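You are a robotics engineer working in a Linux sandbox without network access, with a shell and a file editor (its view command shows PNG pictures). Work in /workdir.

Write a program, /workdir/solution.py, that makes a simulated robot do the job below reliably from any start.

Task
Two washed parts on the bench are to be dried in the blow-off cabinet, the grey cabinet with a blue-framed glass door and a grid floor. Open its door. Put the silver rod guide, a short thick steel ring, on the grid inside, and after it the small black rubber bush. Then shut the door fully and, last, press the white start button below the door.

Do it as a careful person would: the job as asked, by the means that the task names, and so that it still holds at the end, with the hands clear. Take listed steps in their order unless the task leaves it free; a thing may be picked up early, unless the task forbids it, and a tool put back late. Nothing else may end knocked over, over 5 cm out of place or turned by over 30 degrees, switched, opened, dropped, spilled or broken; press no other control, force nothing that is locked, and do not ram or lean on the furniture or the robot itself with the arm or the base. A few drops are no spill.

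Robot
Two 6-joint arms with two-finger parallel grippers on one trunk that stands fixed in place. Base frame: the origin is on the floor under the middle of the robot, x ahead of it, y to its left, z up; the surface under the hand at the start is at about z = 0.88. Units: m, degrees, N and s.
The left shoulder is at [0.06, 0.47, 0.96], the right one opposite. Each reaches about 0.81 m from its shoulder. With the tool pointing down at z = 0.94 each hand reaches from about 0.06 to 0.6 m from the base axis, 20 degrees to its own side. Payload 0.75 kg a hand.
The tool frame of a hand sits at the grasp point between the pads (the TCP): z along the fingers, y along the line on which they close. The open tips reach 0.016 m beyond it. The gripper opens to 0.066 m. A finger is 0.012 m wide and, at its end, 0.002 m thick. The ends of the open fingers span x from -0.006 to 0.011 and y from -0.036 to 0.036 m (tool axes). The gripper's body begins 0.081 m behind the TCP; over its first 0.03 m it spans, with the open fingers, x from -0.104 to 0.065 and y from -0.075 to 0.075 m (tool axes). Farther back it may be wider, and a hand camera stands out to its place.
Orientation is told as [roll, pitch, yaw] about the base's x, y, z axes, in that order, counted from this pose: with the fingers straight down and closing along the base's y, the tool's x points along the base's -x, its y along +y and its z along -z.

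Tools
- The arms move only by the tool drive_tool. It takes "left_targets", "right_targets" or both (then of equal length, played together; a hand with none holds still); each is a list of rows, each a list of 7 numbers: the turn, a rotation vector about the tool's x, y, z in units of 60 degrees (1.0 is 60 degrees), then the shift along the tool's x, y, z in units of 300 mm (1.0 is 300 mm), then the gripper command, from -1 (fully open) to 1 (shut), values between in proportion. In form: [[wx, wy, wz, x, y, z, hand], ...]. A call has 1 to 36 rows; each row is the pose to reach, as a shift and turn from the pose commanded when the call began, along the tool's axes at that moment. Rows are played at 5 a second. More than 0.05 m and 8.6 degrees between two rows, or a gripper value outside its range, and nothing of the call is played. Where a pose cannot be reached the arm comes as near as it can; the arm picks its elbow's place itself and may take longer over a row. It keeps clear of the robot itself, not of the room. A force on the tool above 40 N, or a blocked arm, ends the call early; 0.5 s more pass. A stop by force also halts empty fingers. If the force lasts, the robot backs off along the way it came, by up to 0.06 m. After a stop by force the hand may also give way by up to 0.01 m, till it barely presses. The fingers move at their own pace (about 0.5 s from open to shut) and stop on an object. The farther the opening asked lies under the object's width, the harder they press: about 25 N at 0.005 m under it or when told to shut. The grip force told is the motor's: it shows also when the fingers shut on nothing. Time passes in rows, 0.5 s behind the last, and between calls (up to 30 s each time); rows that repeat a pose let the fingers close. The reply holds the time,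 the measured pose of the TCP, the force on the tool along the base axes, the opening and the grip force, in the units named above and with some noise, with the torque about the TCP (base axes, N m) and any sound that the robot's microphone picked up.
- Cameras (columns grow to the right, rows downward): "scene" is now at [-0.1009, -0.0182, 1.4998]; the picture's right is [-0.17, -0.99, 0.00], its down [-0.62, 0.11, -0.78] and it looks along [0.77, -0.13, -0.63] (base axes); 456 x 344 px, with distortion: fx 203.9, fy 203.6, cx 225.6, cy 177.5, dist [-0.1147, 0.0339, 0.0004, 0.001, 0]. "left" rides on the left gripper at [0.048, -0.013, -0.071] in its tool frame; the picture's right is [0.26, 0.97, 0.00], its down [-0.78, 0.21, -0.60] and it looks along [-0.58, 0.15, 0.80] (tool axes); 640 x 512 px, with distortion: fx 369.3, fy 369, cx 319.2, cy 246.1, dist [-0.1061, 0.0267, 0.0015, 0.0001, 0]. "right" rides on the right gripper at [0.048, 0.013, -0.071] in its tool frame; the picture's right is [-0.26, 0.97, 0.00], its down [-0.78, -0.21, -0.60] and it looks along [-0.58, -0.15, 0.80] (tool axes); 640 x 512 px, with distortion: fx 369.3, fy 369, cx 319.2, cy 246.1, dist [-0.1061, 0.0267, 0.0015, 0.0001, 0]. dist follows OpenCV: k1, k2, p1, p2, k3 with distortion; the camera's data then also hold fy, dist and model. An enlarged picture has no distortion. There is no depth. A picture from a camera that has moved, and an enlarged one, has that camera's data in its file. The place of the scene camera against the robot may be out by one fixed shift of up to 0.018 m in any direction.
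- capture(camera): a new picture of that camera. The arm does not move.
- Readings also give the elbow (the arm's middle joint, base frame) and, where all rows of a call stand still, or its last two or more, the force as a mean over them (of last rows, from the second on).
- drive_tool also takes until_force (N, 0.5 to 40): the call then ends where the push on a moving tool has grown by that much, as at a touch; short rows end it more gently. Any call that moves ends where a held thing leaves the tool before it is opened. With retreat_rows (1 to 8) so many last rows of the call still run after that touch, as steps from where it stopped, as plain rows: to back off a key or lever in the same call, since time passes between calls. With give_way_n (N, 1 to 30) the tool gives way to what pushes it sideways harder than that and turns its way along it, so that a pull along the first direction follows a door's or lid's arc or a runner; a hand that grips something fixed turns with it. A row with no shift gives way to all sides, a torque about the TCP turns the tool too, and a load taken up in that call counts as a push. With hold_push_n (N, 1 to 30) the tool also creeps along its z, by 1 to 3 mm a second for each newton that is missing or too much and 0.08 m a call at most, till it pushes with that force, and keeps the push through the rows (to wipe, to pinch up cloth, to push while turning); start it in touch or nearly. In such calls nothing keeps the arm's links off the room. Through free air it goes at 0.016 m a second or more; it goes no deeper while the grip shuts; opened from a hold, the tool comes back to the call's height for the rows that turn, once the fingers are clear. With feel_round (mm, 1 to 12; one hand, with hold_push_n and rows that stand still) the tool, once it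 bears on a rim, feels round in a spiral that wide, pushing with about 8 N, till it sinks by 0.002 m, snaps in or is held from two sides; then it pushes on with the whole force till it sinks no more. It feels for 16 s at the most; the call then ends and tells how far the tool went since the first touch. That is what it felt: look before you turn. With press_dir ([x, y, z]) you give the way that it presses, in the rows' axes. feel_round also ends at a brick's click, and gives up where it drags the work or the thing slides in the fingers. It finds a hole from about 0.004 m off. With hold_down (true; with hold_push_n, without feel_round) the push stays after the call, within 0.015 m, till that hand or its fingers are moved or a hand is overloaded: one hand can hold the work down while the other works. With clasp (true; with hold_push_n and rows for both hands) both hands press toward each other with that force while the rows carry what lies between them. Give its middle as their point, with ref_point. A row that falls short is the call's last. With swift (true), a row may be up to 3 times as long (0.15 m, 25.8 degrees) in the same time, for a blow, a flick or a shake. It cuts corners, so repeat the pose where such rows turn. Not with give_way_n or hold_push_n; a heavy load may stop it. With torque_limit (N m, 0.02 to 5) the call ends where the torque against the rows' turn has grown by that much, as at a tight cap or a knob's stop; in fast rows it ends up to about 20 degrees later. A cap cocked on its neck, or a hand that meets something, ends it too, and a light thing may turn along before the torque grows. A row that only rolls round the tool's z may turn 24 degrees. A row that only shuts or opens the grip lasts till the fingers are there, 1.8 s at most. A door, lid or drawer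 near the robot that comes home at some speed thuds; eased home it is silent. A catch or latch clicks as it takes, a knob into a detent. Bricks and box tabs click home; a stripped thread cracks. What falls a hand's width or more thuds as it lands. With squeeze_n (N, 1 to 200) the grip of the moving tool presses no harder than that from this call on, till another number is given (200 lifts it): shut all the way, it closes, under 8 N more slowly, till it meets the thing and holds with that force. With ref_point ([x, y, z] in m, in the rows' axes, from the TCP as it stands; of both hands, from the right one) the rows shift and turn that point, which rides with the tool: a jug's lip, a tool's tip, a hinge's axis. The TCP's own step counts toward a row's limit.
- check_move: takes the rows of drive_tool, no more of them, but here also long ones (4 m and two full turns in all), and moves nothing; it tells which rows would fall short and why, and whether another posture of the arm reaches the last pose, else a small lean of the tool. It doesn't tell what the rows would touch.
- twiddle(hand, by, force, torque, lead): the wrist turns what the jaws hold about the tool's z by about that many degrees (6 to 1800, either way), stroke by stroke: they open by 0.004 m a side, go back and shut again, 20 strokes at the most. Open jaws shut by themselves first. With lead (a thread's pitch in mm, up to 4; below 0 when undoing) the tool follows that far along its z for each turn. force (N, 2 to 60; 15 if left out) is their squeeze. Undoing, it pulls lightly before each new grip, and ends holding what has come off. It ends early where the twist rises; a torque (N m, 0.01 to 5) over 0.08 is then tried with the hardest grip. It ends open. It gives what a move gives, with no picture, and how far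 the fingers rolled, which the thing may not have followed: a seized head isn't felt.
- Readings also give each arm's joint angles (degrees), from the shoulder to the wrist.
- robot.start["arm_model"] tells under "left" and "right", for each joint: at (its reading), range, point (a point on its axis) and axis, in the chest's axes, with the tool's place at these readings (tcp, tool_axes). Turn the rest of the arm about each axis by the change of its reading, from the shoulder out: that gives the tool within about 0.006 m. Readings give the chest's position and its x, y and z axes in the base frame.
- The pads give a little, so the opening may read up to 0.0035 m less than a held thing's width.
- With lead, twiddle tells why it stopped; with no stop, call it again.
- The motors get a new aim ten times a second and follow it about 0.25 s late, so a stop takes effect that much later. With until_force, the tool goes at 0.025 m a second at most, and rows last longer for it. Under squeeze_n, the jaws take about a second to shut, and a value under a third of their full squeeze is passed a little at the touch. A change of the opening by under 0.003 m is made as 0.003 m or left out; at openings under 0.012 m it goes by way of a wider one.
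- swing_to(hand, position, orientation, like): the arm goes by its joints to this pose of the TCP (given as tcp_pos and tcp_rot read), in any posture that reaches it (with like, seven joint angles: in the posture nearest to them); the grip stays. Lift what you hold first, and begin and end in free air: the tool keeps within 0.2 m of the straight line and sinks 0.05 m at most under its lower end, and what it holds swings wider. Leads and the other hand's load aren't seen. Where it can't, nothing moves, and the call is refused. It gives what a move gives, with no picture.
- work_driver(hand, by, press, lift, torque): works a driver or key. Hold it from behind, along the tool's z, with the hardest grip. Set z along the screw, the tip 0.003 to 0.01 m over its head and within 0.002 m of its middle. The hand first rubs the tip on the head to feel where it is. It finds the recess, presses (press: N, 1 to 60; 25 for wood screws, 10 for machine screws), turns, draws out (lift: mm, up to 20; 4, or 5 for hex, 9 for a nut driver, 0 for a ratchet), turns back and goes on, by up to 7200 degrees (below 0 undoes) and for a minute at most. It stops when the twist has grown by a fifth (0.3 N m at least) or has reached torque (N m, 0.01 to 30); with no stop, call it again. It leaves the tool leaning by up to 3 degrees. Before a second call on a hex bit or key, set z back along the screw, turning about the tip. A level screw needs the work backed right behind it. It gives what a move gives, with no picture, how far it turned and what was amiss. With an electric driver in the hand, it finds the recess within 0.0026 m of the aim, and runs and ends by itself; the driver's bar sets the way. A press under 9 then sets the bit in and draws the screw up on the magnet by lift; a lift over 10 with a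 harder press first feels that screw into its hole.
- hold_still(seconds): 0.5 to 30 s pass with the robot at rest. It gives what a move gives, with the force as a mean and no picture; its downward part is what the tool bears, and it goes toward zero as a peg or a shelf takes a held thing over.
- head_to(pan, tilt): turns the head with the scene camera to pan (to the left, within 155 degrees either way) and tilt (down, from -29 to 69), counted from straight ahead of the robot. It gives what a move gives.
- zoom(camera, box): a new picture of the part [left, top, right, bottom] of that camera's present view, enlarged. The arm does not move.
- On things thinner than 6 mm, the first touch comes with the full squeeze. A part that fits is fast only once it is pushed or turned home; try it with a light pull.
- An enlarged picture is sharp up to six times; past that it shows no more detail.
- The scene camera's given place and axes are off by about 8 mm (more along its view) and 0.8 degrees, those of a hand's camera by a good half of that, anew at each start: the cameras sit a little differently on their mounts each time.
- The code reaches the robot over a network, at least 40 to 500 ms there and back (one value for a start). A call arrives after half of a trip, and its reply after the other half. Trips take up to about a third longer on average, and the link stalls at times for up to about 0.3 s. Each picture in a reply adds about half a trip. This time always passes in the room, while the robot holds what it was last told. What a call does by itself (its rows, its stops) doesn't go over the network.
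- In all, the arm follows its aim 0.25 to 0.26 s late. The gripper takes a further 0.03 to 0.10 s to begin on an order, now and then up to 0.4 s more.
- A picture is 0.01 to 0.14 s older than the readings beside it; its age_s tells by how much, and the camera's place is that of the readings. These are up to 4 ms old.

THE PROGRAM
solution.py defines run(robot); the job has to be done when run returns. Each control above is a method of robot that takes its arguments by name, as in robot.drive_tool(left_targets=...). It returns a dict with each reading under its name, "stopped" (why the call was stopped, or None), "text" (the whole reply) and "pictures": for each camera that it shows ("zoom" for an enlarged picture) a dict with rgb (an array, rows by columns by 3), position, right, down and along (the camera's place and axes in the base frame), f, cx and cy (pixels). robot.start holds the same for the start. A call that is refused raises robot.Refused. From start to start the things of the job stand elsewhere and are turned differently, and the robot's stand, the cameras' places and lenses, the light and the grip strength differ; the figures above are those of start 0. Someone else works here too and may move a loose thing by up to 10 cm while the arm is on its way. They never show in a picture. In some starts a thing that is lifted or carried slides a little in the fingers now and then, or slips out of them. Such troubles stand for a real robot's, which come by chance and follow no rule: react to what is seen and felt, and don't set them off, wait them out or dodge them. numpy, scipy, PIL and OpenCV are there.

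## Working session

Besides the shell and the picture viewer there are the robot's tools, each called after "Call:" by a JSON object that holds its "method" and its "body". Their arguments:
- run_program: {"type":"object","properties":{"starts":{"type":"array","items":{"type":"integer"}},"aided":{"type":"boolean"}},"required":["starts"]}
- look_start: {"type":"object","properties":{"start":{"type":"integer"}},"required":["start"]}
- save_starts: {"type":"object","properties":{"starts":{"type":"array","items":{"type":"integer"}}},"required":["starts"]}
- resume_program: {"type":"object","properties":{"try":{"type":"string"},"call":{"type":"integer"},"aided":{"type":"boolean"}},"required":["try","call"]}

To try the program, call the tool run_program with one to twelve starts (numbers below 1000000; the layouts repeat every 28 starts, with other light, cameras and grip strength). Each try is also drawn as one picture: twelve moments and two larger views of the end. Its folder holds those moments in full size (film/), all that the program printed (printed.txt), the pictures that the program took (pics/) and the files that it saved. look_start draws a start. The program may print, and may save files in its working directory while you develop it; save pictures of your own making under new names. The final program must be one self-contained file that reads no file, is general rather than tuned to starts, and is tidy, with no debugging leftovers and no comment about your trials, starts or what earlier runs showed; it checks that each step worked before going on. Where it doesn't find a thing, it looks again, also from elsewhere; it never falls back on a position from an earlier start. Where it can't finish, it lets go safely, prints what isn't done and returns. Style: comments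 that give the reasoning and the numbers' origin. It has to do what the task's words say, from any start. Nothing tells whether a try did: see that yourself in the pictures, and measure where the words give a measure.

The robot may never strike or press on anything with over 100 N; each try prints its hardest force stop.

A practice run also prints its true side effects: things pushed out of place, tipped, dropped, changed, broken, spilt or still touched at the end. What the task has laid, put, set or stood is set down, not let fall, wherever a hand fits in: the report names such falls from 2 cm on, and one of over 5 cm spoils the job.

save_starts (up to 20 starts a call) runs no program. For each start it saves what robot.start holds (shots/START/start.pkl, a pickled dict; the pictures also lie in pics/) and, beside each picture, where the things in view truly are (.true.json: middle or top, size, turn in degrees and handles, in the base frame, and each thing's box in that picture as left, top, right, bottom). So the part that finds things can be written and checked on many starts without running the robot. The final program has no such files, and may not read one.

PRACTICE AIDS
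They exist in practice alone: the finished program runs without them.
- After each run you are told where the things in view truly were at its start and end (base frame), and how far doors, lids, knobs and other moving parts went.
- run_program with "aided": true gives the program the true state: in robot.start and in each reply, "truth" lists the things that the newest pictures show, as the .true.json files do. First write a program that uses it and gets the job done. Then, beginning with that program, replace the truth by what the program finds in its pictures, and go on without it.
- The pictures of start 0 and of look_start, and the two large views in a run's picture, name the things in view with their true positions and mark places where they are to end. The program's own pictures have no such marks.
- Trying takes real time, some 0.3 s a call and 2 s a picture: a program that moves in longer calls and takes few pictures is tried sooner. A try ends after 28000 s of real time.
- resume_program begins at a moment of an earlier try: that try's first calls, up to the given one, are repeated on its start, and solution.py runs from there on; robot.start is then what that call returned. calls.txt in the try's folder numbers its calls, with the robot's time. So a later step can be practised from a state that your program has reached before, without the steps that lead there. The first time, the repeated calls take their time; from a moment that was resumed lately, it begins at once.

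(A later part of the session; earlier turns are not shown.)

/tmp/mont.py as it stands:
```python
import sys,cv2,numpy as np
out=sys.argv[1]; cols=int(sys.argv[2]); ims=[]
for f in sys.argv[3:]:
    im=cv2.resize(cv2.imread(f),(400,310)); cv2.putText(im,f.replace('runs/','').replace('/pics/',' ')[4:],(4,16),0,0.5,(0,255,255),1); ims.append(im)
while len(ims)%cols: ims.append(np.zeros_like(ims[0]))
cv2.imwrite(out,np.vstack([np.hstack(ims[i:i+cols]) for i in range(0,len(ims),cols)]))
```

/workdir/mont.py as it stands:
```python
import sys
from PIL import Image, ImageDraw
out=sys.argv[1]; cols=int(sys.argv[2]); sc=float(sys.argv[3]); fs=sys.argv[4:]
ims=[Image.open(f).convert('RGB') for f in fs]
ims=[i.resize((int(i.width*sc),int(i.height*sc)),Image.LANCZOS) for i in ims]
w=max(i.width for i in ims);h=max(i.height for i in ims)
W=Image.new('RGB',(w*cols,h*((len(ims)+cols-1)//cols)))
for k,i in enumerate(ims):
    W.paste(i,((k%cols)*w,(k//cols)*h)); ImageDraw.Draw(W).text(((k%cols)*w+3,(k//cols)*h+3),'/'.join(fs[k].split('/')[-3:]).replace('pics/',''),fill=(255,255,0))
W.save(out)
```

View /tmp/slip.png

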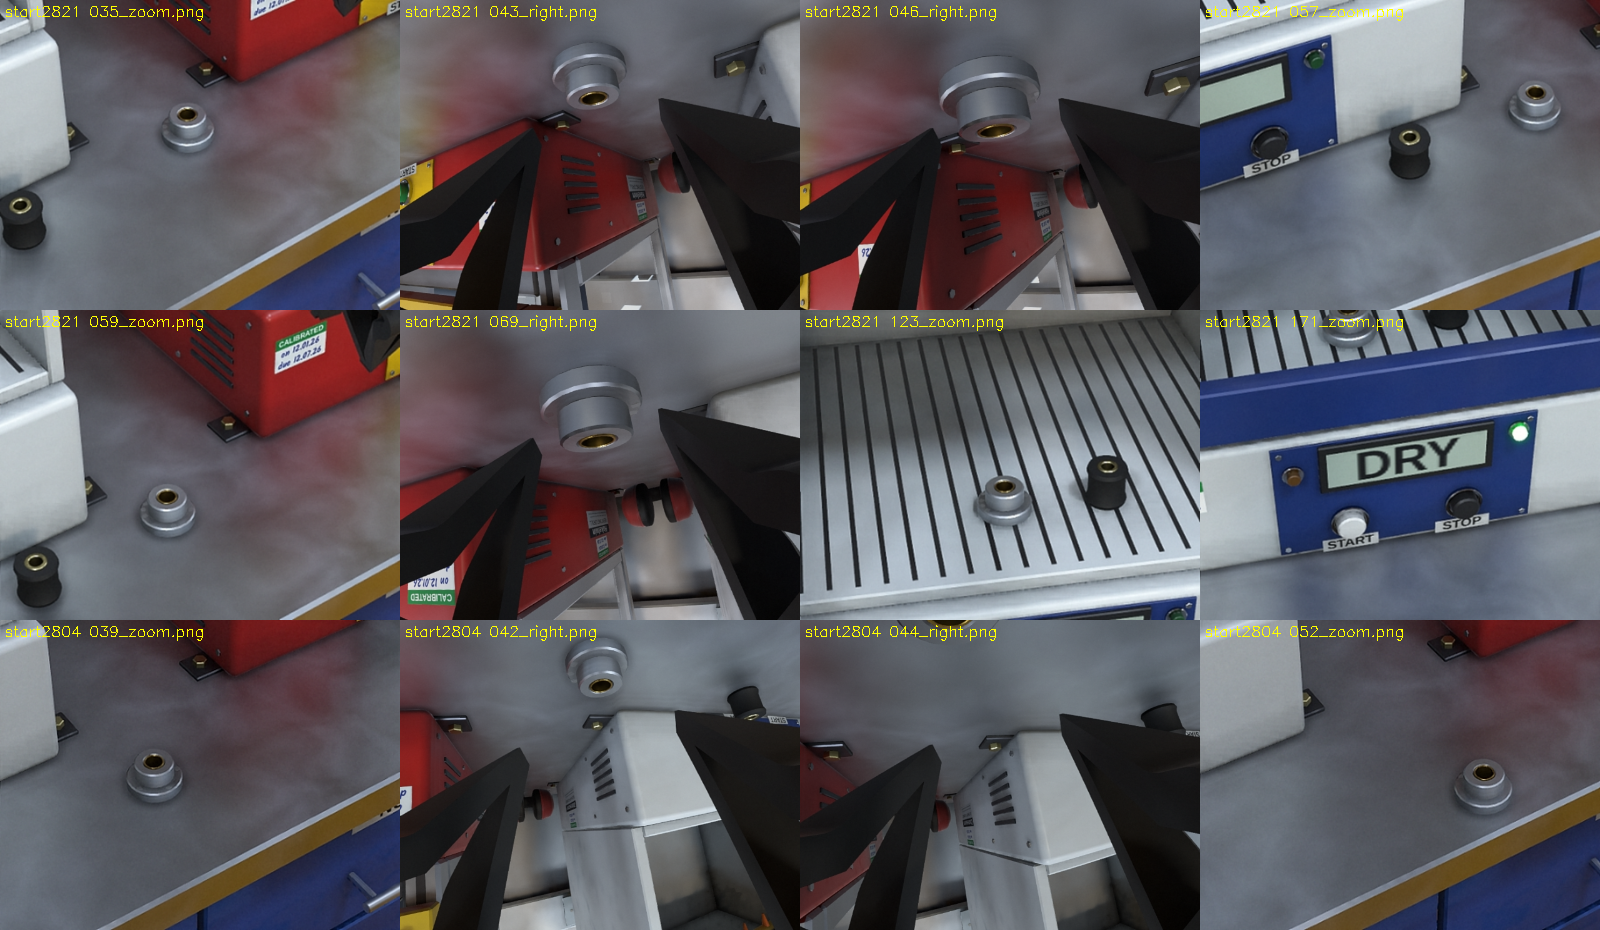

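View /workdir/runs/022_start2821/film.png

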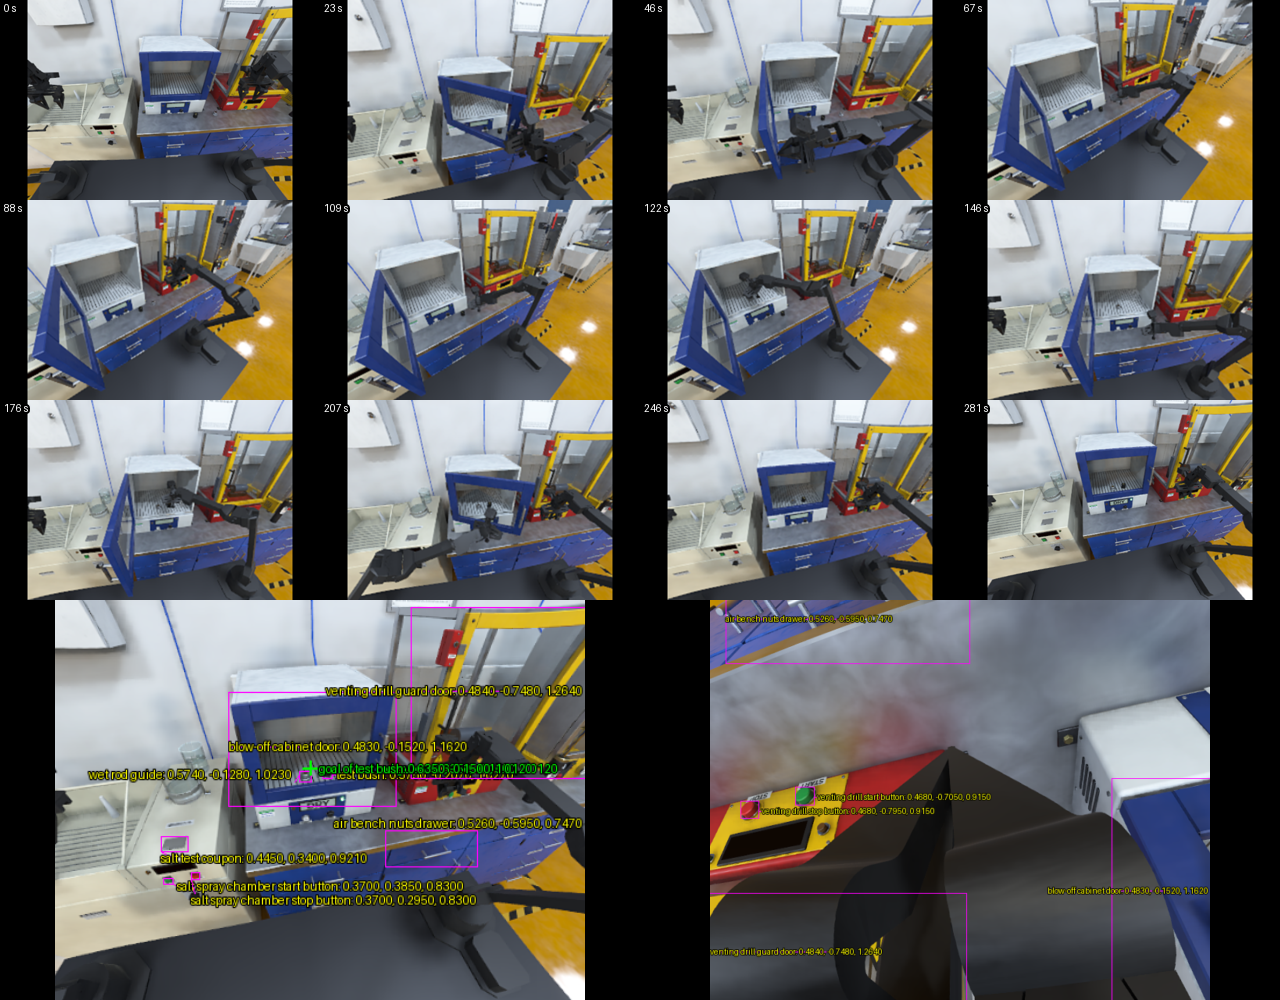

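Call:
{"method": "run_program", "body": {"starts": [2824,2825,2826,2827]}}

```text
start 2824: the program ran to its end; ended at 288 s after 119 calls; force stops 0; side effects: none; picture: runs/023_start2824/film.png
truly, at the start (base frame, m): blow-off cabinet door middle [0.433, -0.052, 1.162], turned to 0.0 degrees (shut 0.0, open 110.0); wet rod guide middle [0.344, -0.413, 0.891], turned -49.0 degrees; blow-off cabinet grid top [0.585, -0.05, 1.012], turned -90.0 degrees; test bush middle [0.366, -0.228, 0.895], turned -150.0 degrees; venting drill guard door middle [0.434, -0.648, 1.264], turned to 0.0 degrees (shut 0.0, open 110.0); salt test coupon middle [0.395, 0.44, 0.921], turned -90.0 degrees; venting drill start button middle [0.418, -0.605, 0.915], slid to -0.0 (shut 0.0, open 0.004); salt spray chamber start button middle [0.32, 0.485, 0.83], slid to -0.0 (shut 0.0, open 0.004); salt spray chamber stop button middle [0.32, 0.395, 0.83], slid to -0.0 (shut 0.0, open 0.004); venting drill stop button middle [0.418, -0.695, 0.915], slid to -0.0 (shut 0.0, open 0.004); venting drill drill middle [0.595, -0.672, 1.08], turned to -0.0 degrees (shut 0.0, open 360.0); venting drill drill slide middle [0.595, -0.754, 1.077], slid to 0.0 (shut 0.0, open 0.036); air bench nuts drawer middle [0.476, -0.495, 0.747], slid to 0.0 (shut 0.0, open 0.352); salt spray chamber test time dial middle [0.311, 0.44, 0.71], turned to 0.0 degrees (shut 0.0, open 120.0)
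truly, at the end (base frame, m): blow-off cabinet door middle [0.433, -0.052, 1.162], turned to -0.0 degrees (shut 0.0, open 110.0); wet rod guide middle [0.508, -0.026, 1.023], turned -67.0 degrees; blow-off cabinet grid top [0.585, -0.05, 1.012], turned -90.0 degrees; test bush middle [0.522, -0.107, 1.027], turned -165.0 degrees; blow-off cabinet start button middle [0.418, -0.005, 0.915], slid to -0.0 (shut 0.0, open 0.004); salt test coupon middle [0.395, 0.44, 0.921], turned -90.0 degrees; venting drill start button middle [0.418, -0.605, 0.915], slid to -0.0 (shut 0.0, open 0.004); venting drill guard door middle [0.434, -0.648, 1.264], turned to 0.0 degrees (shut 0.0, open 110.0); venting drill stop button middle [0.418, -0.695, 0.915], slid to -0.0 (shut 0.0, open 0.004); salt spray chamber start button middle [0.32, 0.485, 0.83], slid to -0.0 (shut 0.0, open 0.004); salt spray chamber stop button middle [0.32, 0.395, 0.83], slid to -0.0 (shut 0.0, open 0.004); venting drill drill middle [0.595, -0.672, 1.08], turned to -0.0 degrees (shut 0.0, open 360.0); air bench nuts drawer middle [0.476, -0.495, 0.747], slid to 0.0 (shut 0.0, open 0.352); venting drill drill slide middle [0.595, -0.754, 1.077], slid to 0.0 (shut 0.0, open 0.036); salt spray chamber test time dial middle [0.311, 0.44, 0.71], turned to 0.0 degrees (shut 0.0, open 120.0)
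truly, parts that move: blow-off cabinet door turns from 0 (shut) to 110 (open) degrees: 0 at the start, 0 to 92.5 on the way, -0 at the end; venting drill guard door turns from 0 (shut) to 110 (open) degrees: 0 at the start, 0 to 0 on the way, 0 at the end; venting drill start button slides from 0 (shut) to 4 (open) mm: -0 at the start, -0 to -0 on the way, -0 at the end; salt spray chamber start button slides from 0 (shut) to 4 (open) mm: -0 at the start, -0 to -0 on the way, -0 at the end; salt spray chamber stop button slides from 0 (shut) to 4 (open) mm: -0 at the start, -0 to -0 on the way, -0 at the end; venting drill stop button slides from 0 (shut) to 4 (open) mm: -0 at the start, -0 to -0 on the way, -0 at the end; venting drill drill turns from 0 (shut) to 360 (open) degrees: -0 at the start, -0 to -0 on the way, -0 at the end; venting drill drill slide slides from 0 (shut) to 36 (open) mm: 0 at the start, 0 to 0 on the way, 0 at the end
Done: both parts are on the grid, the door is shut and the cabinet has started.

start 2825: the program ran to its end; ended at 268 s after 122 calls; force stops 0; side effects: none; picture: runs/023_start2825/film.png
truly, at the start (base frame, m): blow-off cabinet door middle [0.433, -0.052, 1.162], turned to 0.0 degrees (shut 0.0, open 110.0); wet rod guide middle [0.293, -0.375, 0.891], turned -7.0 degrees; blow-off cabinet grid top [0.585, -0.05, 1.012], turned -90.0 degrees; test bush middle [0.29, -0.186, 0.895], turned 132.0 degrees; blow-off cabinet start button middle [0.418, -0.005, 0.915], slid to -0.0 (shut 0.0, open 0.004); venting drill guard door middle [0.434, -0.648, 1.264], turned to 0.0 degrees (shut 0.0, open 110.0); salt test coupon middle [0.395, 0.44, 0.921], turned -90.0 degrees; venting drill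 start button middle [0.418, -0.605, 0.915], slid to -0.0 (shut 0.0, open 0.004); salt spray chamber start button middle [0.32, 0.485, 0.83], slid to -0.0 (shut 0.0, open 0.004); salt spray chamber stop button middle [0.32, 0.395, 0.83], slid to -0.0 (shut 0.0, open 0.004); venting drill stop button middle [0.418, -0.695, 0.915], slid to -0.0 (shut 0.0, open 0.004); venting drill drill middle [0.595, -0.672, 1.08], turned to -0.0 degrees (shut 0.0, open 360.0); venting drill drill slide middle [0.595, -0.754, 1.077], slid to 0.0 (shut 0.0, open 0.036); air bench nuts drawer middle [0.476, -0.495, 0.747], slid to 0.0 (shut 0.0, open 0.352); salt spray chamber test time dial middle [0.311, 0.44, 0.71], turned to 0.0 degrees (shut 0.0, open 120.0)
truly, at the end (base frame, m): blow-off cabinet door middle [0.433, -0.052, 1.162], turned to -0.0 degrees (shut 0.0, open 110.0); wet rod guide middle [0.511, -0.059, 1.023], turned 75.0 degrees; blow-off cabinet grid top [0.585, -0.05, 1.012], turned -90.0 degrees; test bush middle [0.504, -0.122, 1.027], turned 125.0 degrees; blow-off cabinet start button middle [0.418, -0.005, 0.915], slid to -0.0 (shut 0.0, open 0.004); salt test coupon middle [0.395, 0.44, 0.921], turned -90.0 degrees; venting drill start button middle [0.418, -0.605, 0.915], slid to -0.0 (shut 0.0, open 0.004); venting drill guard door middle [0.434, -0.648, 1.264], turned to 0.0 degrees (shut 0.0, open 110.0); salt spray chamber start button middle [0.32, 0.485, 0.83], slid to -0.0 (shut 0.0, open 0.004); salt spray chamber stop button middle [0.32, 0.395, 0.83], slid to -0.0 (shut 0.0, open 0.004); venting drill stop button middle [0.418, -0.695, 0.915], slid to -0.0 (shut 0.0, open 0.004); venting drill drill middle [0.595, -0.672, 1.08], turned to -0.0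 degrees (shut 0.0, open 360.0); air bench nuts drawer middle [0.476, -0.495, 0.747], slid to 0.0 (shut 0.0, open 0.352); blow-off cabinet stop button middle [0.418, -0.095, 0.915], slid to -0.0 (shut 0.0, open 0.004); salt spray chamber test time dial middle [0.311, 0.44, 0.71], turned to 0.0 degrees (shut 0.0, open 120.0)
truly, parts that move: blow-off cabinet door turns from 0 (shut) to 110 (open) degrees: 0 at the start, 0 to 93.7 on the way, -0 at the end; blow-off cabinet start button slides from 0 (shut) to 4 (open) mm: -0 at the start, -0 to 4 on the way, -0 at the end; venting drill guard door turns from 0 (shut) to 110 (open) degrees: 0 at the start, 0 to 0 on the way, 0 at the end; venting drill start button slides from 0 (shut) to 4 (open) mm: -0 at the start, -0 to -0 on the way, -0 at the end; salt spray chamber start button slides from 0 (shut) to 4 (open) mm: -0 at the start, -0 to -0 on the way, -0 at the end; salt spray chamber stop button slides from 0 (shut) to 4 (open) mm: -0 at the start, -0 to -0 on the way, -0 at the end; venting drill stop button slides from 0 (shut) to 4 (open) mm: -0 at the start, -0 to -0 on the way, -0 at the end; venting drill drill turns from 0 (shut) to 360 (open) degrees: -0 at the start, -0 to -0 on the way, -0 at the end
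Done: both parts are on the grid, the door is shut and the cabinet has started.

start 2826: the program ran to its end; ended at 261 s after 135 calls; force stops 0; side effects: none; picture: runs/023_start2826/film.png
truly, at the start (base frame, m): blow-off cabinet door middle [0.483, -0.152, 1.162], turned to 0.0 degrees (shut 0.0, open 110.0); wet rod guide middle [0.358, -0.504, 0.891], turned -71.0 degrees; blow-off cabinet grid top [0.635, -0.15, 1.012], turned -90.0 degrees; test bush middle [0.346, -0.261, 0.895], turned 42.0 degrees; blow-off cabinet start button middle [0.468, -0.105, 0.915], slid to -0.0 (shut 0.0, open 0.004); salt test coupon middle [0.445, 0.34, 0.921], turned -90.0 degrees; salt spray chamber start button middle [0.37, 0.385, 0.83], slid to -0.0 (shut 0.0, open 0.004); venting drill guard door middle [0.484, -0.748, 1.264], turned to 0.0 degrees (shut 0.0, open 110.0); venting drill start button middle [0.468, -0.705, 0.915], slid to -0.0 (shut 0.0, open 0.004); salt spray chamber stop button middle [0.37, 0.295, 0.83], slid to -0.0 (shut 0.0, open 0.004); blow-off cabinet stop button middle [0.468, -0.195, 0.915], slid to -0.0 (shut 0.0, open 0.004); venting drill stop button middle [0.468, -0.795, 0.915], slid to -0.0 (shut 0.0, open 0.004)
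truly, at the end (base frame, m): blow-off cabinet door middle [0.483, -0.152, 1.162], turned to -0.0 degrees (shut 0.0, open 110.0); wet rod guide middle [0.574, -0.128, 1.023], turned -24.0 degrees; blow-off cabinet grid top [0.635, -0.15, 1.012], turned -90.0 degrees; test bush middle [0.573, -0.207, 1.027], turned 45.0 degrees; blow-off cabinet start button middle [0.468, -0.105, 0.915], slid to -0.0 (shut 0.0, open 0.004); salt test coupon middle [0.445, 0.34, 0.921], turned -90.0 degrees; venting drill start button middle [0.468, -0.705, 0.915], slid to -0.0 (shut 0.0, open 0.004); salt spray chamber start button middle [0.37, 0.385, 0.83], slid to -0.0 (shut 0.0, open 0.004); venting drill guard door middle [0.484, -0.748, 1.264], turned to 0.0 degrees (shut 0.0, open 110.0); blow-off cabinet stop button middle [0.468, -0.195, 0.915], slid to -0.0 (shut 0.0, open 0.004); salt spray chamber stop button middle [0.37, 0.295, 0.83], slid to -0.0 (shut 0.0, open 0.004); venting drill stop button middle [0.468, -0.795, 0.915], slid to -0.0 (shut 0.0, open 0.004); air bench nuts drawer middle [0.526, -0.595, 0.747], slid to 0.0 (shut 0.0, open 0.352)
truly, parts that move: blow-off cabinet door turns from 0 (shut) to 110 (open) degrees: 0 at the start, 0 to 91.7 on the way, -0 at the end; blow-off cabinet start button slides from 0 (shut) to 4 (open) mm: -0 at the start, -0 to 4 on the way, -0 at the end; salt spray chamber start button slides from 0 (shut) to 4 (open) mm: -0 at the start, -0 to -0 on the way, -0 at the end; venting drill guard door turns from 0 (shut) to 110 (open) degrees: 0 at the start, 0 to 0 on the way, 0 at the end; venting drill start button slides from 0 (shut) to 4 (open) mm: -0 at the start, -0 to -0 on the way, -0 at the end; salt spray chamber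 stop button slides from 0 (shut) to 4 (open) mm: -0 at the start, -0 to -0 on the way, -0 at the end; blow-off cabinet stop button slides from 0 (shut) to 4 (open) mm: -0 at the start, -0 to -0 on the way, -0 at the end; venting drill stop button slides from 0 (shut) to 4 (open) mm: -0 at the start, -0 to -0 on the way, -0 at the end
Trying again: the rod guide is not where it was.
Done: both parts are on the grid, the door is shut and the cabinet has started.

start 2827: the program ran to its end; ended at 244 s after 123 calls; force stops 0; side effects: none; picture: runs/023_start2827/film.png
truly, at the start (base frame, m): blow-off cabinet door middle [0.483, -0.052, 1.162], turned to 0.0 degrees (shut 0.0, open 110.0); wet rod guide middle [0.443, -0.358, 0.891], turned 68.0 degrees; blow-off cabinet grid top [0.635, -0.05, 1.012], turned -90.0 degrees; test bush middle [0.446, -0.265, 0.895], turned 166.0 degrees; blow-off cabinet start button middle [0.468, -0.005, 0.915], slid to -0.0 (shut 0.0, open 0.004); venting drill guard door middle [0.484, -0.648, 1.264], turned to 0.0 degrees (shut 0.0, open 110.0); salt test coupon middle [0.445, 0.44, 0.921], turned -90.0 degrees; venting drill start button middle [0.468, -0.605, 0.915], slid to -0.0 (shut 0.0, open 0.004); salt spray chamber start button middle [0.37, 0.485, 0.83], slid to -0.0 (shut 0.0, open 0.004); salt spray chamber stop button middle [0.37, 0.395, 0.83], slid to -0.0 (shut 0.0, open 0.004); venting drill drill middle [0.645, -0.672, 1.08], turned to -0.0 degrees (shut 0.0, open 360.0)
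truly, at the end (base frame, m): blow-off cabinet door middle [0.483, -0.052, 1.162], turned to -0.0 degrees (shut 0.0, open 110.0); wet rod guide middle [0.563, -0.062, 1.023], turned 108.0 degrees; blow-off cabinet grid top [0.635, -0.05, 1.012], turned -90.0 degrees; test bush middle [0.56, -0.124, 1.027], turned 176.0 degrees; blow-off cabinet start button middle [0.468, -0.005, 0.915], slid to -0.0 (shut 0.0, open 0.004); venting drill start button middle [0.468, -0.605, 0.915], slid to -0.0 (shut 0.0, open 0.004); salt test coupon middle [0.445, 0.44, 0.921], turned -90.0 degrees; venting drill guard door middle [0.484, -0.648, 1.264], turned to 0.0 degrees (shut 0.0, open 110.0); venting drill stop button middle [0.468, -0.695, 0.915], slid to -0.0 (shut 0.0, open 0.004); salt spray chamber start button middle [0.37, 0.485, 0.83], slid to -0.0 (shut 0.0, open 0.004); salt spray chamber stop button middle [0.37, 0.395, 0.83], slid to -0.0 (shut 0.0, open 0.004); venting drill drill middle [0.645, -0.672, 1.08], turned to -0.0 degrees (shut 0.0, open 360.0); air bench nuts drawer middle [0.526, -0.495, 0.747], slid to 0.0 (shut 0.0, open 0.352); venting drill drill slide middle [0.645, -0.754, 1.077], slid to 0.0 (shut 0.0, open 0.036); blow-off cabinet stop button middle [0.468, -0.095, 0.915], slid to -0.0 (shut 0.0, open 0.004)
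truly, parts that move: blow-off cabinet door turns from 0 (shut) to 110 (open) degrees: 0 at the start, 0 to 93.2 on the way, -0 at the end; blow-off cabinet start button slides from 0 (shut) to 4 (open) mm: -0 at the start, -0 to 4 on the way, -0 at the end; venting drill guard door turns from 0 (shut) to 110 (open) degrees: 0 at the start, 0 to 0 on the way, 0 at the end; venting drill start button slides from 0 (shut) to 4 (open) mm: -0 at the start, -0 to -0 on the way, -0 at the end; salt spray chamber start button slides from 0 (shut) to 4 (open) mm: -0 at the start, -0 to -0 on the way, -0 at the end; salt spray chamber stop button slides from 0 (shut) to 4 (open) mm: -0 at the start, -0 to -0 on the way, -0 at the end; venting drill drill turns from 0 (shut) to 360 (open) degrees: -0 at the start, -0 to -0 on the way, -0 at the end; blow-off cabinet stop button slides from 0 (shut) to 4 (open) mm: -0 at the start, -0 to -0 on the way, -0 at the end
Done: both parts are on the grid, the door is shut and the cabinet has started.
```

```bash
cd /workdir; L=""; for d in runs/021_* runs/022_* runs/023_*; do cmp -s $d/solution.py solution.py || echo "differs: $d"; L="$L $(ls $d/pics/*_zoom.png | tail -1)"; done
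python3 /tmp/mont.py /tmp/panels.png 7 $L; python3 -c "
import cv2; im=cv2.imread('/tmp/panels.png'); cv2.imwrite('/tmp/panels.png',cv2.resize(im,None,fx=0.68,fy=0.68,interpolation=cv2.INTER_AREA))"
P=$(ls runs/023_start2826/pics/*.png | sed -n 9,16p); python3 /tmp/mont.py /tmp/r2826.png 4 $P; grep -l "Trying again" runs/02[123]_*/printed.txt
```

```text
runs/021_start2801/printed.txt
runs/021_start2805/printed.txt
runs/021_start2819/printed.txt
runs/022_start2804/printed.txt
runs/022_start2821/printed.txt
runs/023_start2826/printed.txt
```

View /tmp/panels.png

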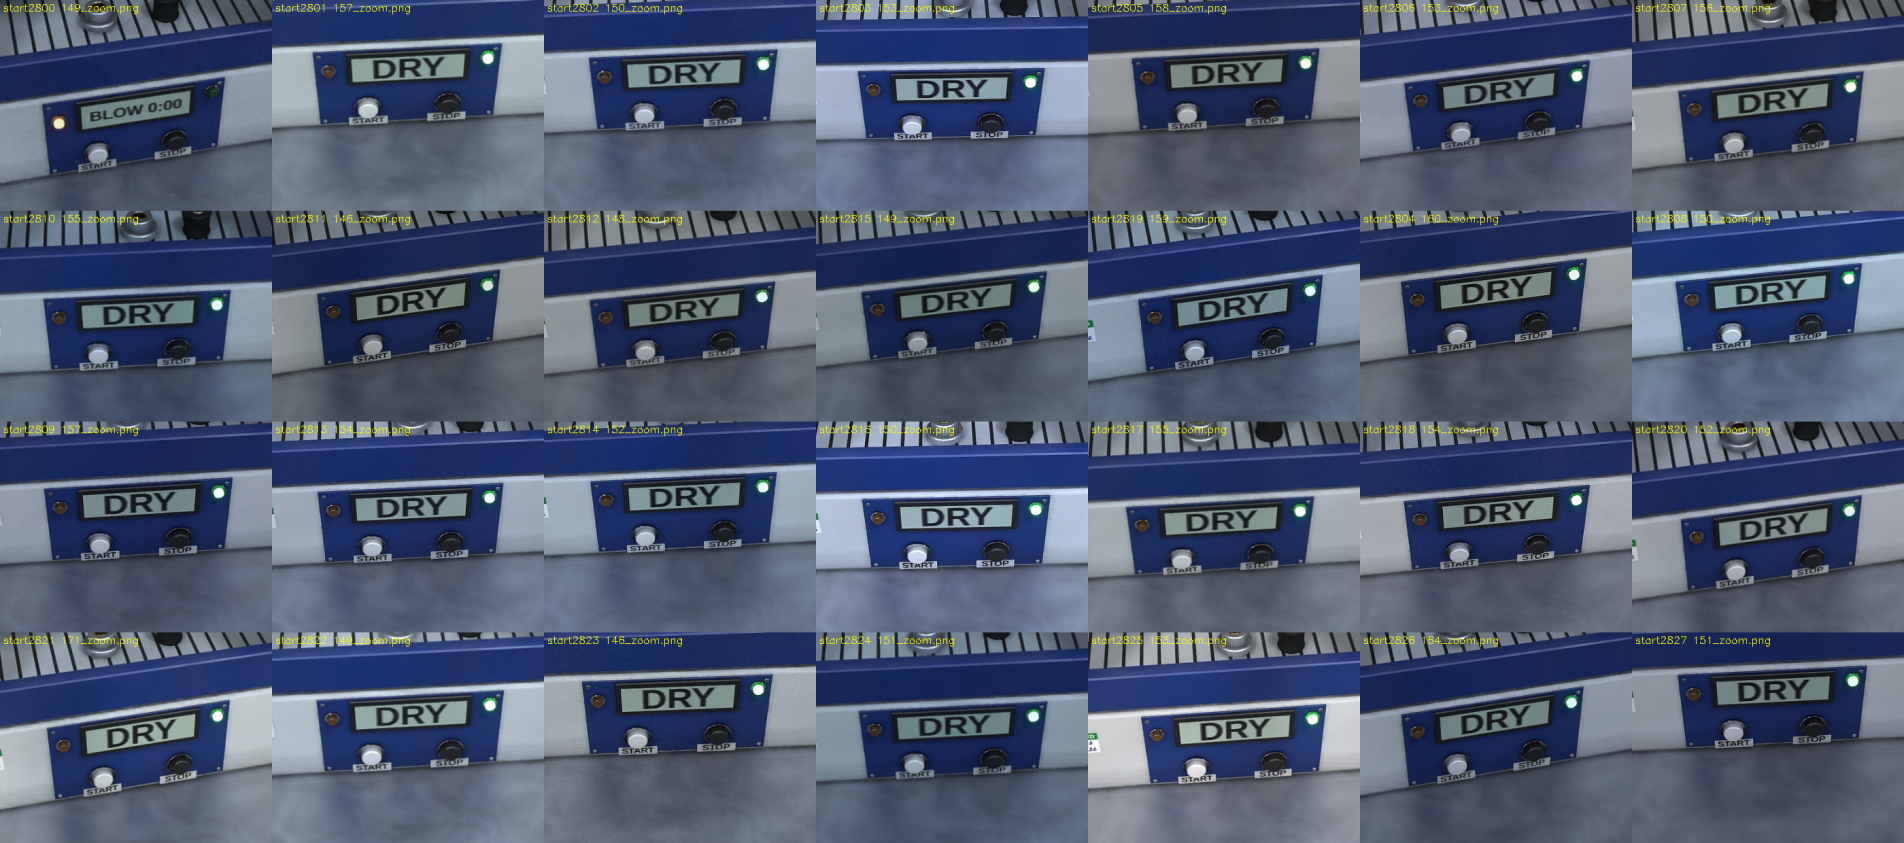

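View /tmp/r2826.png

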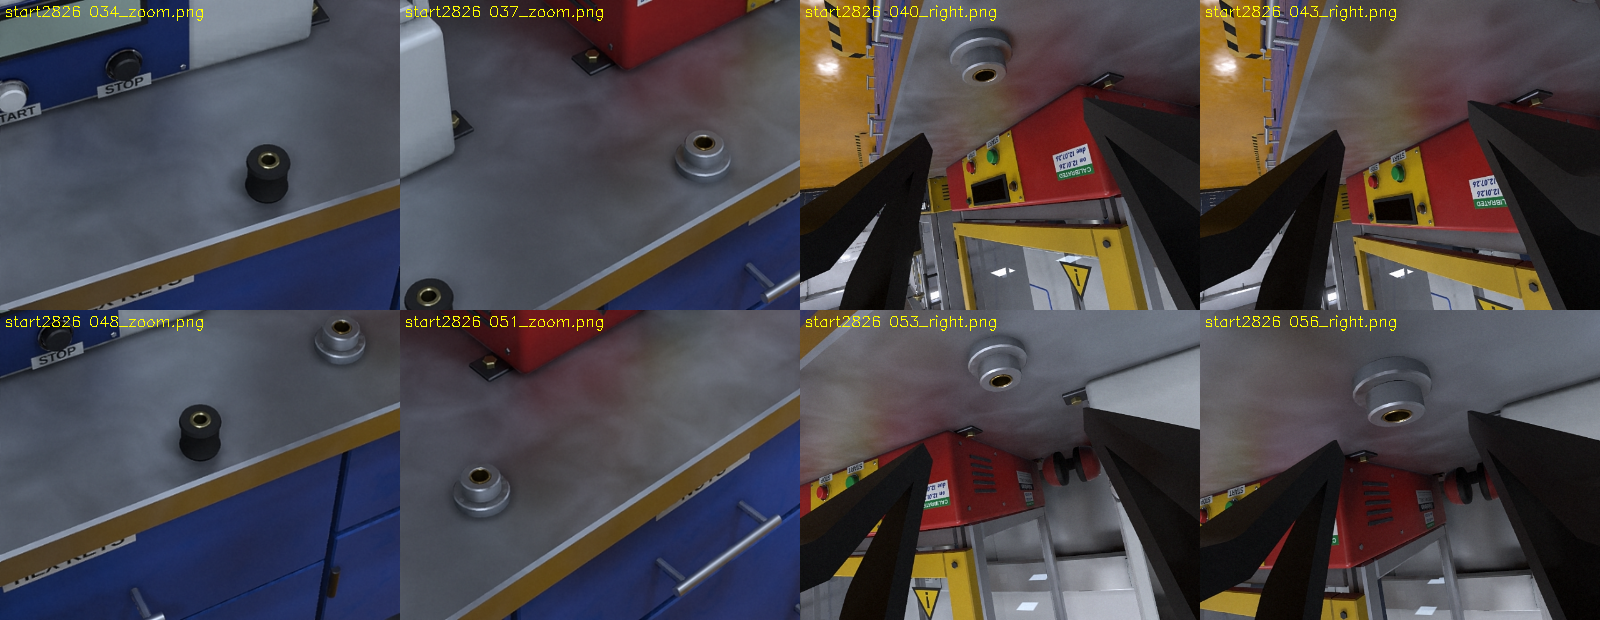

